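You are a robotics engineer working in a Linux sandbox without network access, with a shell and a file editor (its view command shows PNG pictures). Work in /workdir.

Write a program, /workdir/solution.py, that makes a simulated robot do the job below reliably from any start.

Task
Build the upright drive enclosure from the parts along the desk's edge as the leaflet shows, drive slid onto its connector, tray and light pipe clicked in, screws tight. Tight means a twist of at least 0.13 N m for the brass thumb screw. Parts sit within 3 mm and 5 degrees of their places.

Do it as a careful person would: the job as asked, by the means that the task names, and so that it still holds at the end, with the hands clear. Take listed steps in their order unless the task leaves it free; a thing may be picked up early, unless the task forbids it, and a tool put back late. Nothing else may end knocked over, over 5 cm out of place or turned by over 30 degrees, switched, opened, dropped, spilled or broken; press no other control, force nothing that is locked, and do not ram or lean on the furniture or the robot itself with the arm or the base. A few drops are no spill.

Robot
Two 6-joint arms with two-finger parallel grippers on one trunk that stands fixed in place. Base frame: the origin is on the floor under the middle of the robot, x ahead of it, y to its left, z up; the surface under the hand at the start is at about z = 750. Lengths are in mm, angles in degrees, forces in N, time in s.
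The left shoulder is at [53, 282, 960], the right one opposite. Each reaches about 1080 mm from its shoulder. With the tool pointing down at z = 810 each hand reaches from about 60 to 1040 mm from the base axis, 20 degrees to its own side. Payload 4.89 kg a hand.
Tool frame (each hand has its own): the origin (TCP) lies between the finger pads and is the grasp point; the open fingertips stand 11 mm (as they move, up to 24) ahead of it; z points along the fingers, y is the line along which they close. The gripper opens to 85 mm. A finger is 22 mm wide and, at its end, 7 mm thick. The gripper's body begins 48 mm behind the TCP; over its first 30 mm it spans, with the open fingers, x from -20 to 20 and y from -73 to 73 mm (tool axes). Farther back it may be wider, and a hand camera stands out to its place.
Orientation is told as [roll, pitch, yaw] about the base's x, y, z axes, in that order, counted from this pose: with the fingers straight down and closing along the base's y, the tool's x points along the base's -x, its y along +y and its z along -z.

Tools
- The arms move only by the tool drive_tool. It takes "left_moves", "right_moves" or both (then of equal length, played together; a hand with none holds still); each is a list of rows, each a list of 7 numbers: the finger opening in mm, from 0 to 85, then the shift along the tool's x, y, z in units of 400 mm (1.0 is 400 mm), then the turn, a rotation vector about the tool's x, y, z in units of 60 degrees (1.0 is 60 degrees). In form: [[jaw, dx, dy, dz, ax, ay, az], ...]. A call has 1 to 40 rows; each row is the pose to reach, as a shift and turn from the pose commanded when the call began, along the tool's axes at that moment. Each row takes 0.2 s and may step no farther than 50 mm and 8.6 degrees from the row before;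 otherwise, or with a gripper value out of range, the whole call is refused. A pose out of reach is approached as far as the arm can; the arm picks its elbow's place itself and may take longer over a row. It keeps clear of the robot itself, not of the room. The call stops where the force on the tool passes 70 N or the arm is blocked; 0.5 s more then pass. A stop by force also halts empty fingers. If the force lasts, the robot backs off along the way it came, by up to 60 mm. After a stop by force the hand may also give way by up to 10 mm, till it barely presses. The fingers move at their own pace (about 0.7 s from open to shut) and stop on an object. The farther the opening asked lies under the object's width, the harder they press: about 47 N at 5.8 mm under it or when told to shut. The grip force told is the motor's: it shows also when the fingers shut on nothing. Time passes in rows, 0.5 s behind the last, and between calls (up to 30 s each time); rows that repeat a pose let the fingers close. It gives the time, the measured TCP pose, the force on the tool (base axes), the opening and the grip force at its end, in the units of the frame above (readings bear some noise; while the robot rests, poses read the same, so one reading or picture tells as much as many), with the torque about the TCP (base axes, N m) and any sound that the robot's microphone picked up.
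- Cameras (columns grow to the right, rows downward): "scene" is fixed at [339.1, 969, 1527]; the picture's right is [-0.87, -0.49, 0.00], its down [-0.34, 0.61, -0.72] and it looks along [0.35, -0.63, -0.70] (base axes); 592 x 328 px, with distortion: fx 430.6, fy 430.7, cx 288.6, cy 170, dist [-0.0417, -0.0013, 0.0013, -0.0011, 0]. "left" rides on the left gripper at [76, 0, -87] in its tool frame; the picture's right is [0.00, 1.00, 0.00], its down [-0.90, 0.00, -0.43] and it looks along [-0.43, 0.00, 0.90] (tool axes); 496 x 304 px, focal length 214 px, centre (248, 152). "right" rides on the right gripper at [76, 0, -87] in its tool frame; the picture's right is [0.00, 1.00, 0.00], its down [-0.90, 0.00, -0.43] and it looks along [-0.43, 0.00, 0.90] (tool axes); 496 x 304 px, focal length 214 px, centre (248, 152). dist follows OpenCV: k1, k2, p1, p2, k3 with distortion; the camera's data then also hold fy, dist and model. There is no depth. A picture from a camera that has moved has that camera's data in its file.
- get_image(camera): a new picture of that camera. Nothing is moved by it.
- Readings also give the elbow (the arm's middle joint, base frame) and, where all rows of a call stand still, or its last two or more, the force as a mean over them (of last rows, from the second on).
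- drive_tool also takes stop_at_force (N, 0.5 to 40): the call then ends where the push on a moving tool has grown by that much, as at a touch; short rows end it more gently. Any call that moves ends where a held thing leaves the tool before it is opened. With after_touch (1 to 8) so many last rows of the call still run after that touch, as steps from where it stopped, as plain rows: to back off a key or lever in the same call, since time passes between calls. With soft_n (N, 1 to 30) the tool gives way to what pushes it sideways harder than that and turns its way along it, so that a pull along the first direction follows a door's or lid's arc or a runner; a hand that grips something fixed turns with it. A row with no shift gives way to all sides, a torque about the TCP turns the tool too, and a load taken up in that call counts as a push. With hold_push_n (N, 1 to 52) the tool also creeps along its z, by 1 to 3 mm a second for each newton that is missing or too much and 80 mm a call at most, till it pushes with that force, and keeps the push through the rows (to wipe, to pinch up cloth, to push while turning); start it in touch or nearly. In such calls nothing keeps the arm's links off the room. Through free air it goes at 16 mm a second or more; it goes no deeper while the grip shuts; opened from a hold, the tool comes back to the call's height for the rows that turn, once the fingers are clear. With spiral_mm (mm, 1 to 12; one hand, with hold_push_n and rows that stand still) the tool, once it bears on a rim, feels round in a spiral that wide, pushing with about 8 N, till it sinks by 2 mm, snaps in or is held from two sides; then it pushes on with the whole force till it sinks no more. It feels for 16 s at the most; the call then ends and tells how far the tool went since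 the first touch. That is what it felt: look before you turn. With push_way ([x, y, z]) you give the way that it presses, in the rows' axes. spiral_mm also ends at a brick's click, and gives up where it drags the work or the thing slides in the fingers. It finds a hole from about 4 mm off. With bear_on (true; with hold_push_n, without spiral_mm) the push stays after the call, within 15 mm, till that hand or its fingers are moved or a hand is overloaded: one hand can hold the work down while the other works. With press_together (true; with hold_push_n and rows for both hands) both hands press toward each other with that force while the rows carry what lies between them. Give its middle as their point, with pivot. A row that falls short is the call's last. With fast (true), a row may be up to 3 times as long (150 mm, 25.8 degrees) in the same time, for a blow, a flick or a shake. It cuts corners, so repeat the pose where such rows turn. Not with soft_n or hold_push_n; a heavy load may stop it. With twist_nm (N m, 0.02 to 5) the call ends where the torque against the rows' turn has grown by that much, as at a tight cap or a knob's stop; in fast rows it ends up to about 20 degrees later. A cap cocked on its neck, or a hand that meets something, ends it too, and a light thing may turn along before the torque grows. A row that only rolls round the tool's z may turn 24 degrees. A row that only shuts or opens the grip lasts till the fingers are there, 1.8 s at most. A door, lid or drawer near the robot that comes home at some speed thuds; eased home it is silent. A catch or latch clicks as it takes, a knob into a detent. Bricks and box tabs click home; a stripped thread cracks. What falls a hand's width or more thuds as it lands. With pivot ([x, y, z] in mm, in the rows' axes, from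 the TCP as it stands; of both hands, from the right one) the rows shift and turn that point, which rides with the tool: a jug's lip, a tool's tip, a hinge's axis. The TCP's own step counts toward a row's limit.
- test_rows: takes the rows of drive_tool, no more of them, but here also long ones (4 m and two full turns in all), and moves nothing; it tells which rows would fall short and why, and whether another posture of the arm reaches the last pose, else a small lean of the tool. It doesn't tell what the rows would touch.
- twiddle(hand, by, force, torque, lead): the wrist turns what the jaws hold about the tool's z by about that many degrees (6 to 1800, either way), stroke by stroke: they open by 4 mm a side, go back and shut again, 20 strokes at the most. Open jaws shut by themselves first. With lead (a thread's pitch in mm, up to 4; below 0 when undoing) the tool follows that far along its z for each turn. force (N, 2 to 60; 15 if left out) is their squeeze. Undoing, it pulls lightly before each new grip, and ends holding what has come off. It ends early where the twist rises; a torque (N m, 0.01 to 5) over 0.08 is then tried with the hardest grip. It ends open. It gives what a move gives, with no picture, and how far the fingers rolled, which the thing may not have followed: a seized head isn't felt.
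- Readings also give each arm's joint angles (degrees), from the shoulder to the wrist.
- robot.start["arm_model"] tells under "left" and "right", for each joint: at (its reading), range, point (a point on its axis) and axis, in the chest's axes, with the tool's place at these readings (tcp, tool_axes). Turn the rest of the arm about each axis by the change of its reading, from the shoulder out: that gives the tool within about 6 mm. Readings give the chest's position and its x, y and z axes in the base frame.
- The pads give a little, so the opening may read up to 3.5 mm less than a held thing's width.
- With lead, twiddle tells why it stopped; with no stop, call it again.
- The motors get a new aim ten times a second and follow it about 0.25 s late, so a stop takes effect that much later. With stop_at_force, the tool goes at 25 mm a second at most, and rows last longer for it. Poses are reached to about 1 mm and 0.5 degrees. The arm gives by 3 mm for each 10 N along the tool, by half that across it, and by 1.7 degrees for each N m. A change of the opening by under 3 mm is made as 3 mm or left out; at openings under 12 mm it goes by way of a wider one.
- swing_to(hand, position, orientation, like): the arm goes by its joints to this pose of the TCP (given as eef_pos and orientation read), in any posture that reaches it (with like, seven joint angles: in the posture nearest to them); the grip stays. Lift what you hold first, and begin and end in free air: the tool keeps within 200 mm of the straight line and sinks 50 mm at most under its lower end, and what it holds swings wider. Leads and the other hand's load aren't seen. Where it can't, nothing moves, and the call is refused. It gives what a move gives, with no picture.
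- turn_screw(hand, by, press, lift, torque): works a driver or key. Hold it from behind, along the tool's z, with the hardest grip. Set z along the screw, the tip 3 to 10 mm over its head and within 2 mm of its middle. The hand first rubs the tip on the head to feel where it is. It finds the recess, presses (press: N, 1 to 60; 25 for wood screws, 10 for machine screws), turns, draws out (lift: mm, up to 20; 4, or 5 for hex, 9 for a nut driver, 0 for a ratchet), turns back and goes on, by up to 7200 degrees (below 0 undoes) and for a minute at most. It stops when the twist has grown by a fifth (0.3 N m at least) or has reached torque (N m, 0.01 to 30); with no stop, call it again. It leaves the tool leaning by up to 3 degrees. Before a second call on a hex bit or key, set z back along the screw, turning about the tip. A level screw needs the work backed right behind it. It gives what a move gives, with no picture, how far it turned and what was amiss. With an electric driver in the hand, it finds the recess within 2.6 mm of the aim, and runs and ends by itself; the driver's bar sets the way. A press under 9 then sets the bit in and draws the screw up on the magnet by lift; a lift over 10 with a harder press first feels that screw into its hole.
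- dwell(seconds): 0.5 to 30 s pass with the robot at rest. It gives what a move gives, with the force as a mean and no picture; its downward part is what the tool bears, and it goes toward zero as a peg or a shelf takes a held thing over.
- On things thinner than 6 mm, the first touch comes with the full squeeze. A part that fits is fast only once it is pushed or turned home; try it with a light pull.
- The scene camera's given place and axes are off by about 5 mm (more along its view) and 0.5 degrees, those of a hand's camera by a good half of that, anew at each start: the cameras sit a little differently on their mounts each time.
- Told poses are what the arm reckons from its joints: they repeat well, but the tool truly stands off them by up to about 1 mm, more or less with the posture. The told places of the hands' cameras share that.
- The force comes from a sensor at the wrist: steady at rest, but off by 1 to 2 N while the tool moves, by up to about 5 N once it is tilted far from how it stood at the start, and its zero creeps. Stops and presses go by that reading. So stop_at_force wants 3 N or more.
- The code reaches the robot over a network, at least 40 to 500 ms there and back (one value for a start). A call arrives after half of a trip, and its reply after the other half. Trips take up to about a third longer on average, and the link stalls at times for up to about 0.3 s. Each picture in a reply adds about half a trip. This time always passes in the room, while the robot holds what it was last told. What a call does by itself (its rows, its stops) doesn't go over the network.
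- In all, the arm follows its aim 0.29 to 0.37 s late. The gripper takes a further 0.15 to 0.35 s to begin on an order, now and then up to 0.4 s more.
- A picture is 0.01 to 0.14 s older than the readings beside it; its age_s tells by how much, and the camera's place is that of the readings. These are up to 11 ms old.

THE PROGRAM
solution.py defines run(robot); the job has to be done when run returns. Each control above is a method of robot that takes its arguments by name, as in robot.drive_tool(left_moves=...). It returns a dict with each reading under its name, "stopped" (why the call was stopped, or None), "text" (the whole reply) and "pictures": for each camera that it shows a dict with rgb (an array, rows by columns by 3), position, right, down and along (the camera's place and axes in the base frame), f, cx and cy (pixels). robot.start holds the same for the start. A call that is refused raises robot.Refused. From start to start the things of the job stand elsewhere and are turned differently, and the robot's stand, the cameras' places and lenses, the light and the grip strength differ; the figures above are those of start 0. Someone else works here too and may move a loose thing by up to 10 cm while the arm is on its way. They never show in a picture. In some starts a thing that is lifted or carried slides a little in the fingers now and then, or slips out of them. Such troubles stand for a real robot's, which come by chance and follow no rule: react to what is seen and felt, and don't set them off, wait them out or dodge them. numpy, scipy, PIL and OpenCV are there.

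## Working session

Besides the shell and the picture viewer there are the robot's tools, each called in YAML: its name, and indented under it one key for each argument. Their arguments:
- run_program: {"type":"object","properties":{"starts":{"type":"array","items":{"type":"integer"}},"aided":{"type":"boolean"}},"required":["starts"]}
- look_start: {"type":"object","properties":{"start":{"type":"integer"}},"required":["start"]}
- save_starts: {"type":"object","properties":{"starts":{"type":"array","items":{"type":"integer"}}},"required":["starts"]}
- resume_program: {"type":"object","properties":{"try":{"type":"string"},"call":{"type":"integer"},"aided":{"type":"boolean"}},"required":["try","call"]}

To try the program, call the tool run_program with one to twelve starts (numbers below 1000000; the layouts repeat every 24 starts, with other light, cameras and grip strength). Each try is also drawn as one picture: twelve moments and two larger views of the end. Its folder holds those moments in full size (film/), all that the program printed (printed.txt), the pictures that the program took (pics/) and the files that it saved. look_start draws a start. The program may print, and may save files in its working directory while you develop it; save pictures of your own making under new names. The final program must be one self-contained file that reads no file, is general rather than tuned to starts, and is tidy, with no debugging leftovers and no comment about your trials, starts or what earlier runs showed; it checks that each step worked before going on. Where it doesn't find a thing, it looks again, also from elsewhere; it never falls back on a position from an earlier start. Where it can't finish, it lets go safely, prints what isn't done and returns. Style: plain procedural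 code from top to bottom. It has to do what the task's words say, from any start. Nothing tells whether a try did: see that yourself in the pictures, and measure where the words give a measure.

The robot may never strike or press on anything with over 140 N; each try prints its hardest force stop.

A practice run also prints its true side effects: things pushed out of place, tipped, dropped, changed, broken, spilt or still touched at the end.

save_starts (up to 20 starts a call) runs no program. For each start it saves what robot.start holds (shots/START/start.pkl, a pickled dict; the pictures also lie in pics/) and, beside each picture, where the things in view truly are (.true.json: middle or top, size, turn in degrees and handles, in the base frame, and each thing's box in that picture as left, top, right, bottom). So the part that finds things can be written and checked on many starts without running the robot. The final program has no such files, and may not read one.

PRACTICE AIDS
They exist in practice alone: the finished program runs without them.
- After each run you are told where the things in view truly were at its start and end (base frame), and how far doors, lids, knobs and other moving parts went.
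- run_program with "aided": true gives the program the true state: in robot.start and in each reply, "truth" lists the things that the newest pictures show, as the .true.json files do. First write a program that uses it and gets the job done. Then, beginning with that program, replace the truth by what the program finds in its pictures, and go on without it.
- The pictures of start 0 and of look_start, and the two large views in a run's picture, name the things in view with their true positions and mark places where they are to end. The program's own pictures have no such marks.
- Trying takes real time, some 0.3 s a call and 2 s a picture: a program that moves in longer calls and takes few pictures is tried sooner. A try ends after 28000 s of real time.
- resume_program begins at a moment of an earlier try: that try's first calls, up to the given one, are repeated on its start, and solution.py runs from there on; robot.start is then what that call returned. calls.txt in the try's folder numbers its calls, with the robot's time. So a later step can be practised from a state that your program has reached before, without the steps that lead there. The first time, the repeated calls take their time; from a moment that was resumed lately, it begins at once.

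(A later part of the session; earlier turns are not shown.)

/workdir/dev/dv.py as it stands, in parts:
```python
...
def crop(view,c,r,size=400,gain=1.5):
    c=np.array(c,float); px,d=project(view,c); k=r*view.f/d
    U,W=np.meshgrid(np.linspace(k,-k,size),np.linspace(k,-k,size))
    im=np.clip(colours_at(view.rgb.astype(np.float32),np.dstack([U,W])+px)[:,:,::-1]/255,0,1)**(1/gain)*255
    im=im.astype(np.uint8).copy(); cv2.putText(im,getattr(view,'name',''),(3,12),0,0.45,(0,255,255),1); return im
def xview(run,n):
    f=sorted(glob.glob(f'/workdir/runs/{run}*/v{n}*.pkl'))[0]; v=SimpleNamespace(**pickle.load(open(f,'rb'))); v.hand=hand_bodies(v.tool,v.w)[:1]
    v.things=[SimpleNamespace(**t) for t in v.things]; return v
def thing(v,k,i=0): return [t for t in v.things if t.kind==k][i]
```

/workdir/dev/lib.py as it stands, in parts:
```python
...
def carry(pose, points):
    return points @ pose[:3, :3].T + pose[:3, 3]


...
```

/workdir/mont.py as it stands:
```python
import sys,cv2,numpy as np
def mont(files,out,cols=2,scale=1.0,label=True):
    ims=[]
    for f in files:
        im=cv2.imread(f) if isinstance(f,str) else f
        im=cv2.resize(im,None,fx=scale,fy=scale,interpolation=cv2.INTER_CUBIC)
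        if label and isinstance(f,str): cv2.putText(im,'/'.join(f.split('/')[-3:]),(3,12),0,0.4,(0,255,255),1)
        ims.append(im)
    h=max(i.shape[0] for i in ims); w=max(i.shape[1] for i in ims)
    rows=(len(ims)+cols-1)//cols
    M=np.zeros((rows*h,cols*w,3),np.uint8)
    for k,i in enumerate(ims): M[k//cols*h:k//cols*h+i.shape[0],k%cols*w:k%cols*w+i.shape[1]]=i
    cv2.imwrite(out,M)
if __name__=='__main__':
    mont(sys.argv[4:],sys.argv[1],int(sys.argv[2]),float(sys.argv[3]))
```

```bash
cd /workdir; grep -v '^[0-9]*   \.' runs/027_start18/log.txt | head -40 | cut -c1-330; awk '$1>=125 && $1<=215' runs/027_start18/log.txt | grep '^[0-9]*   \.' | cut -c1-200
```

```text
33 STOCK 620 sleeve [817. 269. 750.] leaflet [776. 632. 750.] tray [ 807. -230.  750.] board [ 707. -277.  754.] rail [ 888. -135.  754.] wedge [ 707. -229.  754.] parts holder [ 707. -184.  750.] stand [832.  37. 749.] drive [729. 217. 754.] drive holder [729. 217. 750.] rail holder [752.  40. 750.] screw [661. -46. 760.] screw
33 SITE (820.0 12.0 750.0 yaw -90.0 up [0. 0.])
33 MOVE stand : stand (832.3 37.0 749.0 yaw -97.3 up [-0.3  0.5]) left z [ 0.  0. -1.] at [-10.5  -0.   29.6] 
40  track stand [ 4.8 -6.  -1.  -0.1  0.8 -1.6] 0.34 others 0.41 0.08 0.41 moved [17.4 44.9 -0.6 -0.3 -0.2 -3.1] (874.7 14.0 748.7 yaw -100.4 up [-0.2  0.2]) TRUE [875.0, 14.0, 758.0] yaw -101.0 tilt 0 z [750.0, 767.0] mid [874.6  14.  757.2]
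44  track stand [ 1.8  0.3 -3.3 -0.   0.1  1.4] 0.65 others 0.65 0.65 0.65 moved [-0.2 -0.2 -0.1 -0.2 -0.2 -0.2] (874.5 14.3 748.7 yaw -100.6 up [ 0.1 -0.1]) TRUE [875.0, 14.0, 758.0] yaw -101.0 tilt 0 z [750.0, 767.0] mid [874.5  14.3 757.2]
46  confirm stand True [-0.  -0.3  0.2 -0.   0.   0.1] 0.75 [-0.  -0.1  0.1 -0.   0.   0. ] 0.67
59  inhand stand [-0.4  0.  -0.2  0.1  0.3 -0.1] 0.73 [-0.3  0.  -0.2  0.1  0.1 -0.2] 0.66  TRUE [820.0, 11.0, 784.0] yaw -90.0 tilt 0 z [776.0, 793.0] mid [819.7  11.1 783.5]
68  track stand [ 4.1  0.3 -2.7  0.1 -0.1  0.1] 0.67 others 0.67 0.66 0.66 moved [-0.4  0.1 -0.7  0.1  0.1  0.1] (820.1 12.4 749.3 yaw -89.9 up [-0.1  0.1]) TRUE [820.0, 12.0, 758.0] yaw -90.0 tilt 0 z [750.0, 767.0] mid [820.1  12.3 757.8]
68 MOVE tray : tray (807.2 -230.2 749.8 yaw 80.9 up [-0.1  0.1]) right z [-0.1  0.  -1. ] at [10.5  0.  35.6] 
75  track stand [ 0.9 -0.4 -0.3 -0.  -0.   0.1] 0.74 others moved [ 0.4  0.9 -0.3  0.  -0.   0.1] (821.0 12.0 748.9 yaw -89.9 up [-0.1  0.1]) TRUE [820.0, 12.0, 758.0] yaw -90.0 tilt 0 z [750.0, 767.0] mid [821.   12.  757.4]
79  track tray [-4.8  1.7  1.1  0.   0.1  0.9] 0.07 others 0.06 0.62 0.62 0.05 0.06 0.09 0.09 0.62 0.62 moved [ 0.3 -0.1  0.3 -0.1 -0.2 -0. ] (807.3 -229.9 750.1 yaw 80.9 up [0.1 0. ]) TRUE [807.0, -230.0, 813.0] yaw 81.0 tilt 0 z [750.0, 876.0] mid [ 807.3 -230.   813.1]
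81  confirm tray True [-0.1 -0.1 -0.2 -0.   0.  -0. ] 0.54 [-0. -0.  0. -0.  0. -0.] 0.60
95  inhand tray [-0.1 -0.1 -0.1  0.   0.1 -0.1] 0.39 [-0.  -0.1 -0.   0.  -0.  -0.1] 0.39  TRUE [821.0, 11.0, 842.0] yaw -90.0 tilt 0 z [778.0, 905.0] mid [821.3  11.3 841.7]
95  confirm stand True [ 0.  -0.7 -0.1  0.  -0.   0.3] 0.76 [-0.  -0.   0.   0.   0.   0.1] 0.74
115  track stand [-0.3  0.1 -0.1  0.  -0.  -0.3] 0.83 others moved [-0.1 -0.3 -0.1  0.   0.  -0.3] (820.7 12.1 748.9 yaw -90.1 up [-0.1  0.1]) TRUE [821.0, 12.0, 758.0] yaw -90.0 tilt 0 z [750.0, 767.0] mid [820.7  12.1 757.4]
115  misfit tray [-0.  -0.   1.1 -0.1 -0.1  0.3] 0.53 TRUE [821.0, 12.0, 823.0] yaw -90.0 tilt 0 z [760.0, 886.0] mid [820.5  11.9 821.9]
115 MOVE pad : pad (641.7 259.0 749.6 yaw 35.7 up [0. 0.]) left z [ 0.1  0.  -1. ] at [ 0.6  0.  31.4] 
121  track tray [-0.4  0.7  1.1 -0.   0.   0.3] 0.55 others moved [-0.7 -0.4  1.1 -0.  -0.   0.3] (820.3 12.7 759.9 yaw -89.9 up [-0.1  0.1]) TRUE [821.0, 12.0, 823.0] yaw -90.0 tilt 0 z [760.0, 886.0] mid [820.2  12.6 822.9]
126  track pad [-0.6 -0.3 -2.4  0.  -0.   3.7] 0.74 others 0.75 0.75 0.07 0.74 0.07 0.75 0.07 0.74 0.06 0.75 moved [ 0.1  0.2 -0.1  0.  -0.  -0.3] (641.6 259.2 749.6 yaw 35.4 up [0. 0.]) TRUE [642.0, 259.0, 755.0] yaw 35.0 tilt 0 z [750.0, 760.0] mid [641.6 259.2 754.6]
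128  confirm pad True [ 0.1  0.   0.   0.  -0.   0.4] 0.76 [ 0.   0.   0.   0.  -0.   0.1] 0.75
141  inhand pad [-1.7 -0.   2.4 -0.   0.9  0. ] 0.65 [-0.1  0.1 -0.  -0.   0.   0. ] 0.31 APPLIED TRUE [821.0, 75.0, 802.0] yaw 90.0 tilt 0 z [797.0, 807.0] mid [820.6  76.7 800.2]
141  confirm tray True [-0.1 -0.1  0.1 -0.   0.   0. ] 0.53 [-0. -0.  0. -0.  0.  0.] 0.53
162  track tray [ 0.2  0.  -0.2  0.   0.   0.1] 0.54 others moved [-0.1  0.1 -0.2 -0.   0.   0.1] (820.4 12.7 759.8 yaw -89.8 up [-0.1  0.1]) TRUE [821.0, 12.0, 823.0] yaw -90.0 tilt 0 z [760.0, 886.0] mid [820.3  12.7 822.8]
162  misfit pad [ 1.8  0.1  0.8 -0.2 -1.5  0.6] 0.73 TRUE [820.0, 72.0, 771.0] yaw 90.0 tilt 11 z [764.0, 778.0] mid [820.1  74.4 768.9]
162 MOVE pad : screw (682.2 3.7 770.4 yaw 0.1 up [-0. -0.]) right z [ 0.  0. -1.] at [-0.   0.  26.4] -> (808.0 -176.0 761.0 yaw 0.0 up [0. 0.])
169  track screw [ 4.6 -0.7  8.1  0.   0.  -0.2] 0.66 others 0.66 0.14 0.16 0.25 0.24 0.20 0.21 0.67 0.66 0.65 0.64 0.66 0.66 0.65 0.66 0.66 moved [ 0.6 -0.2  0.7  0.   0.  -0.1] (682.8 3.6 771.1 yaw -0.0 up [-0. -0.]) TRUE [683.0, 4.0, 771.0] yaw -113.0 tilt 0 z [760.0, 783.0] mid [682.8   3.6 771.6]
171  confirm screw True [-0.3 -0.3  0.   0.  -0.   0. ] 0.61 [-0.1 -0.1 -0.1  0.  -0.   0. ] 0.63
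177  inhand screw [-0.6 -0.1  1.3  0.  -0.4  0. ] 0.62 [ 0.  -0.1  0.   0.   0.   0. ] 0.54  TRUE [808.0, -176.0, 786.0] yaw -83.0 tilt 1 z [774.0, 797.0] mid [ 808.4 -175.9  785.5]
181 MOVE pad : pad (694.0 -1.5 749.4 yaw 13.6 up [-0.  0.]) left z [ 0.1  0.  -1. ] at [ 0.6  0.  31.4] 
188  track tray [-0.3 -0.3  0.2 -0.1  0.   0. ] 0.51 others moved [ 0.3 -0.3  0.2 -0.  -0.1  0. ] (820.1 12.4 759.9 yaw -89.8 up [0.  0.1]) TRUE [821.0, 12.0, 823.0] yaw -90.0 tilt 0 z [760.0, 886.0] mid [820.   12.4 822.9]
192  track pad [-0.6 -0.2 -2.3  0.  -0.  -1.6] 0.73 others 0.73 0.73 0.07 0.73 0.08 0.73 0.07 0.72 0.07 0.73 moved [-0.   0.3  0.2  0.  -0.   0.6] (693.9 -1.2 749.7 yaw 14.1 up [0. 0.]) TRUE [694.0, -2.0, 755.0] yaw -76.0 tilt 0 z [750.0, 760.0] mid [693.9  -1.2 754.7]
194  confirm pad True [-0.  -0.4  0.1  0.  -0.  -0.1] 0.78 [ 0.  -0.1 -0.   0.  -0.   0. ] 0.72
200  inhand pad [ 0.2 -0.3  0.2  0.   0.8 -0. ] 0.61 [ 0.1 -0.3  0.1  0.   0.  -0. ] 0.48 APPLIED TRUE [821.0, -28.0, 803.0] yaw -180.0 tilt 1 z [798.0, 809.0] mid [819.9 -27.3 802.9]
200  confirm tray True [ 0.  -0.   0.   0.   0.  -0.1] 0.57 [ 0.  0. -0. -0.  0. -0.] 0.52
215  track tray [ 0.2  0.2  0.   0.1  0.2 -0. ] 0.59 others moved [-0.3 -0.   0.  -0.2  0.1 -0. ] (820.0 12.7 759.9 yaw -89.8 up [-0.  -0.2]) TRUE [821.0, 12.0, 823.0] yaw -90.0 tilt 0 z [760.0, 886.0] mid [820.2  12.6 822.9]
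215  misfit pad [ 0.6  1.1  1.9  5.1 -0.  -1.4] 0.77 TRUE [821.0, -28.0, 771.0] yaw 177.0 tilt 11 z [764.0, 778.0] mid [820.2 -27.1 768.9]
215 !! Setback: the pad does not sit right. fit_in<advance<advance
253 STOCK 620 sleeve [817. 269. 750.] leaflet [776. 632. 750.] board [ 707. -277.  754.] rail [ 888. -135.  754.] wedge [ 707. -229.  754.] parts holder [ 707. -184.  750.] drive [729. 217. 754.] drive holder [729. 217. 750.] rail holder [752.  40. 750.] screw [661. -46. 760.] screw [ 808. -176.  761.] pad [875. 219. 749.] pad [
253 MOVE pad : pad (820.2 -27.0 763.9 yaw -89.8 up [-0.  -0.2]) left z [ 0.1  0.  -1. ] at [ 0.6  0.  31.4] 
260  track tray [-0.   0.1 -0.3 -0.1 -0.1 -0. ] 0.57 others moved [-0.   0.1 -0.3  0.1 -0.1 -0. ] (820.2 12.7 759.7 yaw -89.8 up [ 0. -0.]) TRUE [821.0, 12.0, 823.0] yaw -90.0 tilt 0 z [760.0, 886.0] mid [820.2  12.7 822.7]
125   . pick_up>inspect>travel l 33 [612.6, 267.1, 811.2] [-29.3, -7.5, 61.9] F [-0.7, 0.5, -2.0] w 85.3
127   . pick_up>grasp>travel l 16 [636.8, 255.7, 825.7] [-0.2, -7.7, 35.4] F [-0.8, 0.9, -0.8] w 36.0
129   . pick_up>grasp>settle l 4 [638.9, 257.1, 810.4] [-0.2, -7.7, 35.4] F [-0.9, 1.0, -0.3] w 36.0
130   . pick_up>grasp>feel l 8 [642.3, 259.9, 781.3] [0.0, -8.2, 35.4] F [-0.6, 1.1, -0.4] w 36.0
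131   . pick_up>grasp>settle l 1 [642.2, 259.9, 781.5] [0.0, -8.2, 35.4] F [-0.9, 0.8, 0.0] w 36.0
132   . pick_up>grasp>settle l 1 [642.2, 259.9, 781.5] [0.0, -8.2, 35.4] F [-0.7, 1.0, -0.4] w 36.0
133   . pick_up>grasp>settle l 1 [641.7, 258.9, 780.5] [0.0, -8.2, 35.4] F [-0.5, 1.0, -0.1] w 36.0
134   . pick_up>grasp>settle l 1 [642.0, 260.0, 781.5] [0.0, -8.2, 35.4] F [-0.6, 0.9, -0.7] w 36.0
135   . pick_up>grasp>settle l 1 [642.5, 258.3, 780.4] [0.0, -8.2, 35.4] F [-0.3, 0.9, -0.4] w 36.0
136   . pick_up>grasp>settle l 1 [642.0, 259.9, 781.2] [0.0, -8.2, 35.4] F [-0.7, 0.9, -0.9] w 36.0
137   . pick_up>grasp>set_jaws l 4 [642.0, 259.9, 781.2] [0.0, -8.2, 35.4] F [-0.7, 1.1, -0.6] w 22.8
138   . pick_up l 6 [641.8, 259.8, 816.4] [0.0, -8.2, 35.4] F [-0.5, 0.7, -0.9] w 22.8
139   . fit_in>travel l 40 [820.3, 75.1, 951.1] [0.1, -8.1, 90.3] F [-0.4, 0.8, -0.4] w 22.8
140   . fit_in>travel l 5 [820.5, 75.3, 828.9] [-0.2, -8.6, 90.3] F [-0.4, 1.1, -0.6] w 22.8
142   . fit_in>line_up>settle l 1 [820.1, 72.9, 824.8] [0.1, -9.3, 89.8] F [-0.6, 0.7, 0.0] w 22.8
143   . fit_in>line_up>settle l 1 [820.3, 72.9, 827.3] [-0.4, -9.0, 90.4] F [-0.9, 0.9, -0.2] w 22.8
144   . fit_in>line_up>settle l 1 [819.4, 72.3, 824.8] [0.3, -8.8, 90.3] F [-0.5, 1.4, 0.0] w 22.8
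145   . fit_in>line_up>settle l 1 [819.8, 73.3, 826.5] [-0.4, -9.0, 89.8] F [-0.5, 0.8, -0.8] w 22.8
146   . fit_in>line_up>settle l 1 [819.9, 73.0, 825.1] [0.0, -9.3, 90.3] F [-0.5, 1.2, 0.1] w 22.8
147   . fit_in>line_up>settle l 1 [820.3, 71.9, 824.9] [0.0, -9.3, 90.3] F [-0.3, 1.1, -0.1] w 22.8
148   . fit_in>line_up>settle l 1 [819.9, 73.3, 826.1] [0.0, -9.2, 90.3] F [-0.8, 0.9, -0.3] w 22.8
149   . fit_in>line_up>settle l 1 [820.1, 71.8, 825.8] [0.0, -9.3, 90.3] F [-0.9, 1.0, -0.4] w 22.8
150   . fit_in>line_up>settle l 1 [819.8, 73.3, 826.1] [0.0, -9.2, 90.3] F [-0.8, 0.5, -0.2] w 22.8
151   . fit_in>sink>feel l 4 [820.0, 73.1, 815.9] [0.0, -9.2, 90.3] F [-0.6, 0.7, -0.3] w 22.8
152   . fit_in>line_up>settle l 1 [820.1, 73.1, 816.0] [0.0, -9.2, 90.3] F [-0.6, 0.8, -0.3] w 22.8
153   . fit_in>line_up>settle l 1 [819.4, 72.0, 817.1] [0.0, -9.2, 90.3] F [-0.3, 1.0, -0.5] w 22.8
154   . fit_in>line_up>settle l 1 [820.7, 72.4, 816.1] [0.0, -9.2, 90.3] F [-0.6, 0.6, -0.4] w 22.8
155   . fit_in>line_up>settle l 1 [820.0, 72.8, 816.1] [0.0, -9.2, 90.3] F [-0.6, 1.0, -0.6] w 22.8
156   . fit_in>let_go>set_jaws l 4 [820.0, 72.8, 816.0] [0.0, -9.2, 90.3] F [-0.3, 0.5, -0.5] w 34.7
157   . fit_in>let_go l 6 [819.4, 65.6, 861.2] [0.0, -9.2, 90.3] F [-0.4, 0.8, -0.8] w 34.7
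158   . misfit>inspect>travel l 4 [819.5, 65.6, 914.9] [0.0, -9.2, 90.3] F [-0.5, 1.0, -0.4] w 34.7
159   . misfit>inspect>travel l 24 [785.1, 90.2, 919.2] [-6.2, -13.8, 1.0] F [0.2, 0.2, -1.0] w 84.7
161   . misfit>inspect>travel l 34 [819.7, 73.7, 923.8] [0.3, 0.1, 179.9] F [0.2, 0.7, -0.2] w 84.7
163   . travel>rest>travel l 40 [575.9, 432.0, 1101.2] [0.0, -0.1, -46.1] F [-0.2, -0.1, 0.0] w 84.7
164   . travel>rest>travel l 14 [449.9, 470.2, 1080.6] [0.2, 0.5, -0.1] F [0.5, 0.3, -0.1] w 84.7
165   . pick_up>inspect>travel r 40 [657.8, -13.5, 901.9] [-14.3, -26.5, 63.3] F [-0.7, 0.1, 0.3] w 85.3
166   . pick_up>inspect>travel r 3 [657.0, -13.3, 834.7] [-13.7, -27.1, 63.5] F [-0.3, 0.2, 0.9] w 85.3
168   . pick_up>inspect>travel r 27 [682.5, 4.1, 842.0] [-0.1, 0.1, 179.9] F [-1.4, 0.4, -1.0] w 85.3
170   . pick_up>grasp>travel r 27 [682.4, 3.2, 842.5] [-0.2, 0.1, 29.8] F [-0.6, -0.5, -1.7] w 31.3
172   . pick_up>grasp>settle r 4 [682.5, 3.3, 827.0] [-0.2, 0.1, 29.9] F [-0.6, 0.6, -0.5] w 31.3
173   . pick_up>grasp>feel r 8 [682.6, 3.5, 797.6] [-0.2, 0.1, 29.9] F [-1.2, 0.1, -1.0] w 31.3
174   . pick_up>grasp>set_jaws r 4 [682.6, 3.5, 797.6] [-0.2, 0.1, 29.9] F [-1.5, -0.2, -0.6] w 19.7
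175   . pick_up r 6 [682.8, 3.5, 832.3] [-0.2, 0.1, 29.9] F [-0.7, 0.3, -1.4] w 19.7
176   . put_down>travel r 27 [808.3, -176.0, 811.6] [-0.1, 0.0, 60.2] F [-0.2, 0.5, -0.9] w 19.7
178   . put_down>line_up>settle r 2 [807.9, -176.0, 803.4] [-0.1, 0.0, 60.2] F [-0.1, 0.1, -0.3] w 19.7
179   . put_down>feel r 12 [807.9, -176.0, 787.5] [-0.1, 0.0, 60.2] F [-0.4, 0.3, 0.7] w 19.7 stopped in row 11 (right hand): force
180   . put_down>let_go>set_jaws r 4 [807.9, -176.0, 787.5] [-0.1, 0.0, 60.2] F [-0.5, 0.4, 0.0] w 32.0
181   . put_down>let_go r 6 [807.6, -176.4, 831.9] [-0.1, 0.0, 60.2] F [-1.4, 0.4, -1.1] w 32.0
182   . travel>rest>travel r 40 [512.0, -456.6, 1089.2] [-0.2, 0.0, 9.0] F [-0.4, -0.2, -1.0] w 32.0
183   . travel>rest>travel r 7 [450.3, -469.6, 1079.4] [0.4, 0.1, -0.3] F [-1.2, -0.2, -1.3] w 32.0
184   . inspect>travel l 40 [773.7, 92.0, 982.8] [20.0, 17.1, -152.5] F [-0.8, 0.2, -1.5] w 84.7
185   . inspect>travel l 11 [776.3, -1.1, 850.2] [16.4, 25.3, -176.5] F [-0.4, -0.2, -1.6] w 84.7
187   . inspect>travel l 27 [777.7, -1.4, 850.5] [-0.3, -30.0, -29.8] F [0.1, -0.3, -1.3] w 84.7
189   . pick_up>inspect>travel l 23 [681.1, 6.9, 816.9] [-12.8, 8.0, 88.9] F [0.3, 0.1, -0.8] w 84.7
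191   . pick_up>inspect>travel l 40 [681.2, 6.7, 817.3] [13.8, 6.4, -149.1] F [-0.1, 0.1, -0.9] w 84.7
193   . pick_up>grasp>travel l 30 [688.3, -2.5, 826.1] [0.3, -8.1, 13.8] F [-0.1, 0.6, -0.9] w 36.4
195   . pick_up>grasp>settle l 4 [690.4, -2.3, 810.4] [0.3, -8.0, 13.7] F [-0.6, 0.7, -0.3] w 36.4
196   . pick_up>grasp>feel l 8 [694.7, -1.1, 781.4] [0.3, -8.0, 14.2] F [-0.3, 0.4, 0.1] w 36.4
197   . pick_up>grasp>set_jaws l 4 [694.7, -1.0, 781.6] [-0.1, -7.7, 14.3] F [-0.2, 0.7, 0.0] w 22.8
198   . pick_up l 6 [694.4, -0.7, 816.3] [-0.1, -7.7, 14.3] F [-0.2, 0.7, -1.1] w 22.8
199   . fit_in>travel l 31 [819.9, -28.5, 830.0] [0.6, -7.6, -89.6] F [0.0, -0.4, 0.1] w 22.8
201   . fit_in>line_up>settle l 2 [820.4, -28.0, 824.9] [0.0, -8.6, -89.9] F [0.4, -0.5, -0.2] w 22.8
202   . fit_in>line_up>settle l 1 [820.4, -28.1, 823.4] [-0.1, -8.6, -89.9] F [0.8, -0.1, 0.3] w 22.8
203   . fit_in>line_up>settle l 1 [820.7, -27.3, 824.7] [0.0, -8.6, -89.9] F [0.4, -0.2, 0.3] w 22.8
204   . fit_in>line_up>settle l 1 [820.5, -28.2, 823.5] [-0.1, -8.6, -89.9] F [0.3, 0.0, 0.1] w 22.8
205   . fit_in>line_up>settle l 1 [820.5, -28.1, 824.8] [0.0, -8.6, -89.9] F [0.1, -0.1, -0.2] w 22.8
206   . fit_in>line_up>settle l 1 [820.4, -28.0, 823.8] [-0.1, -8.6, -89.9] F [0.4, -0.3, -0.2] w 22.8
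207   . fit_in>sink>feel l 5 [820.5, -28.1, 813.8] [0.0, -8.6, -89.9] F [0.4, -0.3, 0.0] w 22.8
208   . fit_in>line_up>settle l 1 [820.5, -28.1, 814.0] [0.0, -8.6, -89.9] F [0.7, 0.2, -0.4] w 22.8
209   . fit_in>let_go>set_jaws l 4 [820.5, -28.1, 814.0] [0.0, -8.6, -89.9] F [0.6, -0.2, 0.2] w 34.7
210   . fit_in>let_go l 6 [820.2, -21.3, 858.4] [0.0, -8.6, -89.9] F [0.4, 0.1, -0.7] w 34.7
211   . misfit>inspect>travel l 4 [820.7, -21.5, 915.8] [0.0, -8.6, -89.9] F [0.5, -0.2, -0.7] w 34.7
212   . misfit>inspect>travel l 28 [820.1, -27.9, 874.4] [0.2, -0.2, 60.0] F [-0.3, 0.3, 0.6] w 85.3
214   . misfit>inspect>travel l 35 [755.8, 11.4, 903.9] [-0.5, -30.0, -30.0] F [-0.6, 0.1, -2.2] w 85.3
```

```bash
cd /workdir
for s in 19 4; do echo == $s; grep -E 'inhand|misfit|!!|SITE|MOVE' runs/027_start$s/log.txt | awk '$1<300' | cut -c1-215; done
cat > /tmp/a.py <<'E'
from dv import *
ims=[]
for n in ['0141','0160','0162','0200','0213','0215']:
    v=xview('027_start18',n); T=thing(v,'tray').pose
    x=-62 if n<'0170' else 40
    z=40 if n in('0141','0200') else 12
    ims.append(crop(v,carry(T,np.array([x,0,z])),32,400,1.1))
cv2.imwrite('/workdir/v/a.png',np.vstack([np.hstack(ims[:3]),np.hstack(ims[3:])]))
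E
dev/py /tmp/a.py
```

```text
== 19
33 SITE (760.0 28.0 750.0 yaw 120.0 up [0. 0.])
33 MOVE stand : stand (845.9 -55.4 750.4 yaw 88.0 up [ 0.5 -0.6]) right z [ 0.  0. -1.] at [-10.5  -0.   29.6] 
47  inhand stand [-0.2 -0.1  0.4  0.   0.6  0.2] 0.72 [-0.1 -0.1  0.1  0.1  0.1  0.3] 0.63 APPLIED TRUE [760.0, 26.0, 783.0] yaw 120.0 tilt 0 z [774.0, 792.0] mid [760.5  27.8 783. ]
62 MOVE tray : tray (775.8 -287.5 750.2 yaw -90.0 up [0.1 0. ]) right z [-0.1  0.  -1. ] at [10.5  0.  35.6] 
79  inhand tray [ 0.  -0.  -0.1 -0.   0.   0.1] 0.48 [ 0.  -0.  -0.  -0.   0.   0.1] 0.48  TRUE [761.0, 26.0, 843.0] yaw 120.0 tilt 0 z [779.0, 906.0] mid [760.5  26.6 843.8]
89   . misfit>inspect>travel r 4 [752.3, 42.0, 915.9] [0.0, 7.7, 120.2] F [-0.3, 0.2, -0.3] w 46.8
90   . misfit>inspect>travel r 40 [746.4, 19.3, 944.1] [7.3, 13.3, -119.1] F [-0.1, 1.0, 0.6] w 85.1
92   . misfit>inspect>travel r 40 [760.4, 26.7, 947.0] [-0.2, -0.3, 114.1] F [0.0, -0.2, 0.2] w 85.1
93   . misfit>inspect>travel r 2 [759.7, 27.6, 945.6] [-0.4, 0.2, 119.8] F [-0.4, -0.3, -0.2] w 85.1
94  misfit tray [0.1 0.2 1.2 0.1 0.2 0.1] 0.58 TRUE [760.0, 26.0, 823.0] yaw 120.0 tilt 0 z [760.0, 886.0] mid [760.4  27.4 822.8]
94 MOVE pad : pad (726.8 -364.6 749.7 yaw 5.4 up [ 0. -0.]) right z [-0.1  0.  -1. ] at [-0.6  0.  31.4] 
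111  inhand pad [ 0.  0. -0. -0. -0.  0.] 0.00 [ 0.  0. -0. -0. -0.  0.] 0.00  TRUE [792.0, -27.0, 804.0] yaw -60.0 tilt 0 z [798.0, 809.0] mid [791.8 -25.6 804.4]
131   . misfit>inspect>travel r 1 [788.8, -21.1, 859.9] [-0.2, 7.7, 119.9] F [0.0, 0.1, -0.6] w 34.4
132   . misfit>inspect>travel r 24 [725.4, -61.5, 905.9] [-15.1, 26.0, 176.5] F [0.7, -0.4, 0.4] w 85.1
134   . misfit>inspect>travel r 27 [725.6, -61.4, 905.0] [-1.0, -29.8, 30.2] F [-0.1, 0.0, 0.9] w 85.1
135  misfit pad [ 0.1 -0.7 -0.4  1.2  0.1 -0.1] 0.82 TRUE [791.0, -27.0, 769.0] yaw -60.0 tilt 0 z [764.0, 774.0] mid [790.7 -26.2 770.6]
135 MOVE pad : pad (846.3 -323.5 749.9 yaw 24.1 up [ 0. -0.]) right z [ 0.1  0.  -1. ] at [ 0.6  0.  31.4] 
151  inhand pad [-1.   0.2  2.9 -0.   1.2  0. ] 0.64 [ 0.1  0.1  0.  -0.  -0.   0. ] 0.29 APPLIED TRUE [738.0, 60.0, 805.0] yaw -150.0 tilt 1 z [800.0, 810.0] mid [737.6  61.9 804.4]
171   . misfit>inspect>travel r 4 [744.2, 54.5, 915.8] [-0.1, -9.0, 120.1] F [-0.1, -0.3, -0.2] w 34.4
172   . misfit>inspect>travel r 37 [740.5, 61.9, 876.2] [0.1, 0.2, -90.1] F [-0.5, 0.0, 0.4] w 84.8
174   . misfit>inspect>travel r 38 [700.0, 33.3, 862.4] [-13.5, -27.0, 63.4] F [0.2, -0.1, 1.2] w 84.8
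175  misfit pad [-5.7 -0.8  2.4  0.4  9.1  0.6] 0.65 TRUE [743.0, 56.0, 772.0] yaw -150.0 tilt 14 z [764.0, 779.0] mid [740.4  61.7 770.1]
187   . misfit>inspect>travel r 5 [752.6, 41.6, 914.2] [-0.1, 0.1, 119.8] F [0.1, 0.3, -0.2] w 0.0
188   . misfit>inspect>travel r 34 [719.1, 47.0, 871.4] [14.7, 1.4, -59.7] F [-0.1, -0.2, 1.5] w 85.1
190   . misfit>inspect>travel r 29 [700.1, 32.4, 862.4] [-13.7, -27.0, 63.2] F [0.4, 0.2, 1.3] w 85.1
191  misfit pad [-4.3 -0.7  1.9 -0.5  8.6  0.4] 0.73 TRUE [743.0, 58.0, 771.0] yaw -150.0 tilt 12 z [764.0, 779.0] mid [740.   62.  770.3]
200   . misfit>inspect>travel r 5 [751.6, 41.3, 913.8] [-0.2, -0.1, 119.8] F [0.1, 0.4, 0.1] w 0.0
201   . misfit>inspect>travel r 37 [740.4, 62.2, 875.5] [-0.1, 0.0, -89.7] F [-0.4, 0.2, 0.4] w 85.1
203   . misfit>inspect>travel r 38 [678.8, 18.8, 905.6] [-13.4, -27.0, 63.0] F [-0.3, 0.0, 0.6] w 85.1
204  misfit pad [ 1.  -1.  -0.5 -0.7 -0.5  0.2] 0.84 TRUE [740.0, 62.0, 769.0] yaw -150.0 tilt 0 z [764.0, 774.0] mid [740.5  61.9 770.4]
204 MOVE pad : pad (763.9 -86.0 750.6 yaw 52.7 up [ 0. -0.]) right z [ 0.1  0.  -1. ] at [ 0.6  0.  31.4] 
216 !! Setback: the fingers met something on their way to the pad. grasp<pick_up<advance<advance
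253 MOVE pad : pad (763.3 -85.5 751.1 yaw 52.4 up [ 0. -0.]) right z [-0.1  0.  -1. ] at [-0.6  0.  31.4] 
266 !! Setback: the fingers met something on their way to the pad. grasp<pick_up<advance<advance
== 4
33 SITE (792.0 0.0 750.0 yaw 105.0 up [0. 0.])
33 MOVE stand : stand (845.8 47.5 750.5 yaw -14.2 up [1.2 1.2]) left z [ 0.  0. -1.] at [-10.5  -0.   29.6] 
51  inhand stand [-0.5 -0.1  0.  -0.   0.2  0.1] 0.81 [-0.3 -0.1 -0.1  0.   0.   0.2] 0.76  TRUE [792.0, -1.0, 785.0] yaw 105.0 tilt 0 z [776.0, 794.0] mid [791.8  -0.3 784.4]
65 MOVE tray : tray (790.3 -154.7 769.8 yaw 27.4 up [ 0.2 88.4]) right z [ 0. -1. -0.] at [10.  16.  13.3] -> (790.5 -391.5 770.7 yaw -120.0 up [ 0.  88.2])
80  inhand tray [-0.5 -0.  -0.5 -0.1  0.5  0.2] 0.61 [-0.  -0.1 -0.  -0.   0.   0.1] 0.58  TRUE [736.0, -359.0, 795.0] yaw -120.0 tilt 91 z [773.0, 817.0] mid [ 736.5 -360.3  793. ]
89 MOVE tray : tray (790.5 -391.5 770.7 yaw -120.0 up [-0.  88.2]) left z [-0.  -0.8 -0.5] at [ 96.   11.6 115.5] -> (800.0 -296.0 750.0 yaw 90.0 up [0. 0.])
109  inhand tray [-0.1  0.  -0.3  0.2  0.1 -0.1] 0.76 [-0.1  0.  -0.1  0.2  0.  -0.1] 0.74  TRUE [800.0, -295.0, 837.0] yaw 90.0 tilt 0 z [773.0, 901.0] mid [ 799.4 -295.6  837.4]
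118 MOVE tray : tray (800.0 -296.0 750.0 yaw 90.0 up [-0. -0.]) right z [-0.1  0.  -1. ] at [10.5  0.  35.6] 
141  inhand tray [ 0.2  0.   0.1 -0.   0.1 -0.1] 0.47 [ 0.1  0.   0.  -0.   0.  -0.1] 0.46  TRUE [792.0, -1.0, 843.0] yaw 105.0 tilt 0 z [780.0, 906.0] mid [792.2  -1.3 842.6]
156   . misfit>inspect>travel r 1 [788.6, 14.9, 839.0] [0.3, 7.7, 104.6] F [-0.1, 0.5, -0.4] w 46.9
157   . misfit>inspect>travel r 15 [792.7, -0.5, 945.0] [0.0, 0.2, -179.9] F [0.0, 0.8, -0.4] w 85.1
159   . misfit>inspect>travel r 31 [792.6, -1.0, 944.9] [-0.1, -0.1, -0.1] F [-0.2, 0.8, -0.1] w 85.1
160  misfit tray [0.2 0.4 1.4 0.1 0.2 0.1] 0.44 TRUE [792.0, 0.0, 823.0] yaw 105.0 tilt 0 z [760.0, 886.0] mid [793.2  -1.1 821.3]
160 MOVE pad : pad (594.4 -61.4 749.1 yaw 50.9 up [0. 0.]) right z [ 0.1  0.  -1. ] at [ 0.6  0.  31.4] 
181  inhand pad [-0.  0.  0. -0.  0. -0.] 0.00 [-0.  0.  0. -0.  0. -0.] 0.00  TRUE [807.0, -59.0, 803.0] yaw 105.0 tilt 0 z [798.0, 808.0] mid [808.  -59.4 803.1]
201   . misfit>inspect>travel r 1 [807.1, -54.4, 857.8] [-0.2, 8.2, 104.4] F [-0.4, 0.5, -0.4] w 35.6
202   . misfit>inspect>travel r 20 [773.6, -77.2, 919.0] [-6.5, 13.6, 179.4] F [0.0, 0.6, -0.1] w 85.1
204   . misfit>inspect>travel r 33 [741.3, -92.6, 903.8] [14.1, -26.6, -3.2] F [-0.3, 0.9, 1.1] w 85.1
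205  misfit pad [-0.3 -0.5 -0.5 -1.3  0.5 -0.6] 0.77 TRUE [808.0, -60.0, 769.0] yaw 104.0 tilt 0 z [764.0, 774.0] mid [808.9 -60.3 768.8]
205 MOVE pad : pad (640.5 108.2 749.5 yaw 22.7 up [0. 0.]) left z [ 0.1  0.  -1. ] at [ 0.6  0.  31.4] 
224  inhand pad [ 0. -0.  0.  0.  0. -0.] 0.81 [ 0. -0.  0.  0.  0. -0.] 0.77  TRUE [782.0, 39.0, 803.0] yaw 14.0 tilt 0 z [798.0, 809.0] mid [782.6  38.5 803.4]
242   . misfit>inspect>travel l 1 [784.4, 32.8, 859.3] [0.0, 7.9, -75.5] F [-0.2, -0.3, 1.4] w 35.6
243   . misfit>inspect>travel l 17 [759.5, 50.0, 870.3] [13.1, -7.2, -90.8] F [-0.1, -0.5, 1.9] w 85.1
245   . misfit>inspect>travel l 30 [716.3, 72.9, 904.2] [-26.2, -15.7, 33.7] F [-0.5, 0.4, 1.6] w 85.1
246  misfit pad [ 0.2 -0.1 -0.1 -0.   0.   0.3] 0.82 TRUE [782.0, 38.0, 769.0] yaw 15.0 tilt 0 z [764.0, 774.0] mid [782.6  38.1 769. ]
246 MOVE pad : pad (826.8 153.4 749.7 yaw 30.0 up [ 0. -0.]) left z [ 0.  0. -1.] at [-0.   0.  30.1] 
267  inhand pad [-0.7  0.   1.5 -0.  -1.8  0. ] 0.70 [ 0.   0.1  0.  -0.  -0.   0. ] 0.50 APPLIED TRUE [795.0, -10.0, 803.0] yaw -75.0 tilt 0 z [798.0, 809.0] mid [796.1 -10.2 801.9]
283   . misfit>inspect>travel l 4 [796.0, -9.3, 914.2] [-0.2, 1.5, 14.8] F [-0.7, 0.2, 1.4] w 34.3
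284   . misfit>inspect>travel l 38 [751.7, 15.4, 860.7] [26.7, 14.6, -146.7] F [-0.3, 0.6, 1.6] w 85.1
286   . misfit>inspect>travel l 40 [800.1, -10.4, 912.3] [-3.5, 0.2, 62.8] F [-0.2, -0.1, 1.4] w 85.1
287   . misfit>inspect>travel l 6 [795.3, -9.7, 923.9] [0.2, -0.2, 90.0] F [-0.5, 0.2, 1.2] w 85.1
288  misfit pad [ 0.2  0.8  1.3  6.6 -0.5 -0. ] 0.79 TRUE [795.0, -10.0, 771.0] yaw -75.0 tilt 8 z [764.0, 777.0] mid [795.1 -10.  769.3]
288 !! Setback: the pad does not sit right. fit_in<advance<advance
```

View /workdir/v/a.png

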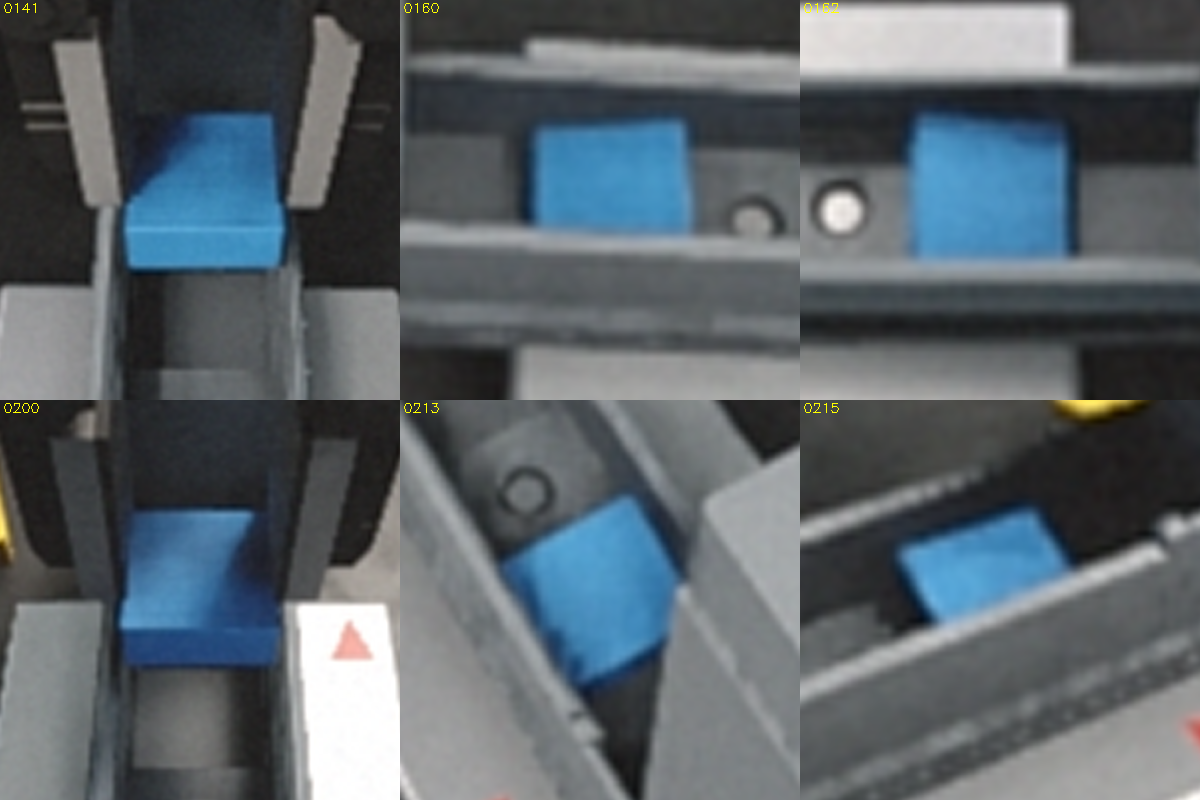

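```bash
cd /workdir && awk '$1>=210 && $1<=216' runs/027_start19/log.txt | cut -c1-260; grep STOCK runs/027_start19/log.txt | head -1 | grep -o 'rail holder.*'; awk '$1>=266 && $1<=282' runs/027_start4/log.txt | cut -c1-130
```

```text
211   . pick_up>inspect>travel r 32 [750.0, -92.5, 818.9] [8.7, 12.5, -118.8] F [-0.2, 0.6, 1.5] w 85.1
212  track pad [-1.1 -0.1 -1.  -0.  -0.   4.6] 0.72 others 0.72 0.72 0.10 0.72 0.10 0.72 0.10 0.72 0.10 0.72 moved [-0.1  0.7  0.4 -0.  -0.  -0.5] (763.3 -85.6 751.0 yaw 52.1 up [ 0. -0.]) TRUE [763.0, -87.0, 755.0] yaw 142.0 tilt 0 z [750.0, 760.0] mid [763.3
213   . pick_up>grasp>travel r 38 [759.7, -89.8, 826.6] [0.0, -8.0, 52.0] F [-0.6, -0.1, 0.6] w 36.1
214  confirm pad True [ 0.3  0.6  0.   0.  -0.   0.6] 0.80 [ 0.   0.1  0.1  0.  -0.   0.2] 0.70
215   . pick_up>grasp>settle r 3 [761.0, -88.3, 812.5] [0.1, -7.9, 52.0] F [0.2, 0.0, 1.0] w 36.1
216   . pick_up>grasp>feel r 8 [762.8, -86.9, 798.3] [0.0, -8.0, 52.0] F [-0.4, -0.1, 0.8] w 36.1 stopped in row 6 (right hand): force
216 !! Setback: the fingers met something on their way to the pad. grasp<pick_up<advance<advance
rail holder [703. -59. 750.] screw [ 638. -134.  761.] screw [ 712. -243.  761.] pad [ 727. -365.  750.] pad [ 846. -323.  750.] pad [764. -86. 751.] pipe [ 595. -460.  757.]
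266   . fit_in>travel l 3 [795.4, -10.4, 828.3] [0.0, -0.4, 14.9] F [-0.6, -0.2, 1.4] w 22.9
267  inhand pad [-0.7  0.   1.5 -0.  -1.8  0. ] 0.70 [ 0.   0.1  0.  -0.  -0.   0. ] 0.50 APPLIED TRUE [795.0, -10.0, 803.0] yaw -
267  confirm tray True [-0.1  0.2 -0.9 -0.  -0.1 -0. ] 0.55 [-0.   0.  -0.1 -0.   0.  -0. ] 0.58
268   . fit_in>line_up>settle l 1 [794.5, -9.7, 823.4] [-0.2, 1.5, 14.3] F [-0.4, -0.4, 1.6] w 22.9
269   . fit_in>line_up>settle l 1 [796.0, -9.6, 823.2] [0.2, 1.8, 14.9] F [0.1, -0.5, 1.3] w 22.9
270   . fit_in>line_up>settle l 1 [795.3, -10.2, 823.1] [-0.2, 1.5, 14.8] F [-0.2, -0.5, 1.7] w 22.9
271   . fit_in>line_up>settle l 1 [794.6, -9.8, 824.1] [-0.2, 1.5, 14.8] F [-0.1, -0.4, 1.3] w 22.9
272   . fit_in>line_up>settle l 1 [794.6, -9.9, 824.0] [-0.2, 1.5, 14.8] F [-0.2, -0.5, 1.3] w 22.9
273   . fit_in>line_up>settle l 1 [796.2, -9.6, 822.8] [-0.2, 1.5, 14.8] F [-0.4, -0.1, 1.5] w 22.9
274   . fit_in>line_up>settle l 1 [794.6, -9.7, 822.8] [-0.2, 1.5, 14.8] F [-0.3, 0.0, 1.7] w 22.9
275   . fit_in>line_up>settle l 1 [794.6, -9.6, 823.7] [-0.2, 1.5, 14.8] F [-0.6, -0.3, 1.4] w 22.9
276   . fit_in>sink>feel l 4 [795.1, -9.9, 814.0] [-0.2, 1.5, 14.8] F [-0.3, 0.1, 1.9] w 22.9
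277   . fit_in>line_up>settle l 1 [795.1, -9.9, 814.0] [-0.2, 1.5, 14.8] F [-0.1, 0.2, 1.6] w 22.9
278   . fit_in>line_up>settle l 1 [795.3, -9.8, 814.9] [-0.2, 1.5, 14.8] F [-0.4, -0.1, 1.6] w 22.9
279   . fit_in>line_up>settle l 1 [795.0, -9.9, 814.0] [-0.2, 1.5, 14.8] F [-0.2, -0.4, 1.6] w 22.9
280   . fit_in>line_up>settle l 1 [795.1, -9.9, 815.0] [-0.2, 1.5, 14.8] F [-0.4, -0.1, 1.6] w 22.9
281   . fit_in>let_go>set_jaws l 4 [795.1, -9.9, 815.1] [-0.2, 1.5, 14.8] F [-0.5, 0.1, 1.5] w 34.3
282   . fit_in>let_go l 6 [796.1, -9.4, 859.9] [-0.2, 1.5, 14.8] F [-0.1, -0.1, 1.5] w 34.3
```

```bash
cd /workdir && grep -B1 'fingers met' runs/027_start19/log.txt | grep feel | cut -c1-150; ls runs/027_start19 | grep -v '^v0' | head -30; ls runs/027_start19/film; sed -n '216p' runs/027_start19/calls.txt | cut -c1-600
```

```text
216   . pick_up>grasp>feel r 8 [762.8, -86.9, 798.3] [0.0, -8.0, 52.0] F [-0.4, -0.1, 0.8] w 36.1 stopped in row 6 (right hand): force
266   . pick_up>grasp>feel r 8 [762.8, -87.1, 798.1] [-0.2, -8.2, 52.3] F [0.3, 0.2, 0.8] w 36.4 stopped in row 6 (right hand): force
315   . pick_up>grasp>feel r 8 [763.4, -86.9, 798.2] [-0.2, -8.3, 52.5] F [-0.6, 0.1, 1.7] w 35.6 stopped in row 7 (right hand): force
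364   . pick_up>grasp>feel r 8 [763.3, -86.7, 798.4] [-0.1, -8.2, 52.3] F [-0.3, 0.8, 1.8] w 36.1 stopped in row 6 (right hand): force
415   . pick_up>grasp>feel r 8 [762.4, -86.8, 798.5] [-0.1, -8.0, 52.5] F [-0.6, 0.9, 0.0] w 36.4 stopped in row 6 (right hand): force
465   . pick_up>grasp>feel r 8 [762.8, -86.8, 798.3] [0.0, -8.3, 52.0] F [0.1, 0.8, 1.3] w 36.1 stopped in row 6 (right hand): force
516   . pick_up>grasp>feel r 8 [762.2, -86.8, 797.9] [-0.1, -8.3, 52.3] F [-0.7, 1.4, 1.9] w 36.4 stopped in row 7 (right hand): force
565   . pick_up>grasp>feel r 8 [762.1, -86.3, 798.0] [-0.5, -8.3, 52.4] F [-0.8, 0.3, 2.2] w 36.1 stopped in row 7 (right hand): force
616   . pick_up>grasp>feel r 8 [762.4, -87.2, 798.3] [0.0, -8.0, 52.2] F [-0.4, 1.1, 0.8] w 36.1 stopped in row 6 (right hand): force
666   . pick_up>grasp>feel r 8 [763.1, -86.5, 798.0] [-0.5, -8.4, 52.3] F [-1.4, 1.0, 0.5] w 36.4 stopped in row 7 (right hand): force
calls.txt
film
film.png
log.txt
mark_135_0.0.pkl
mark_204_0.0.pkl
mark_253_0.0.pkl
mark_303_0.0.pkl
mark_33_0.0.pkl
mark_352_0.0.pkl
mark_401_0.0.pkl
mark_452_0.0.pkl
mark_502_0.0.pkl
mark_553_0.0.pkl
mark_602_0.0.pkl
mark_62_0.0.pkl
mark_653_0.0.pkl
mark_94_0.0.pkl
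pics
printed.txt
solution.py
00_0s.png
01_58s.png
02_143s.png
03_240s.png
04_338s.png
05_475s.png
06_666s.png
07_930s.png
08_1217s.png
09_1508s.png
10_1772s.png
11_1968s.png
216 617.9 s drive_tool
```

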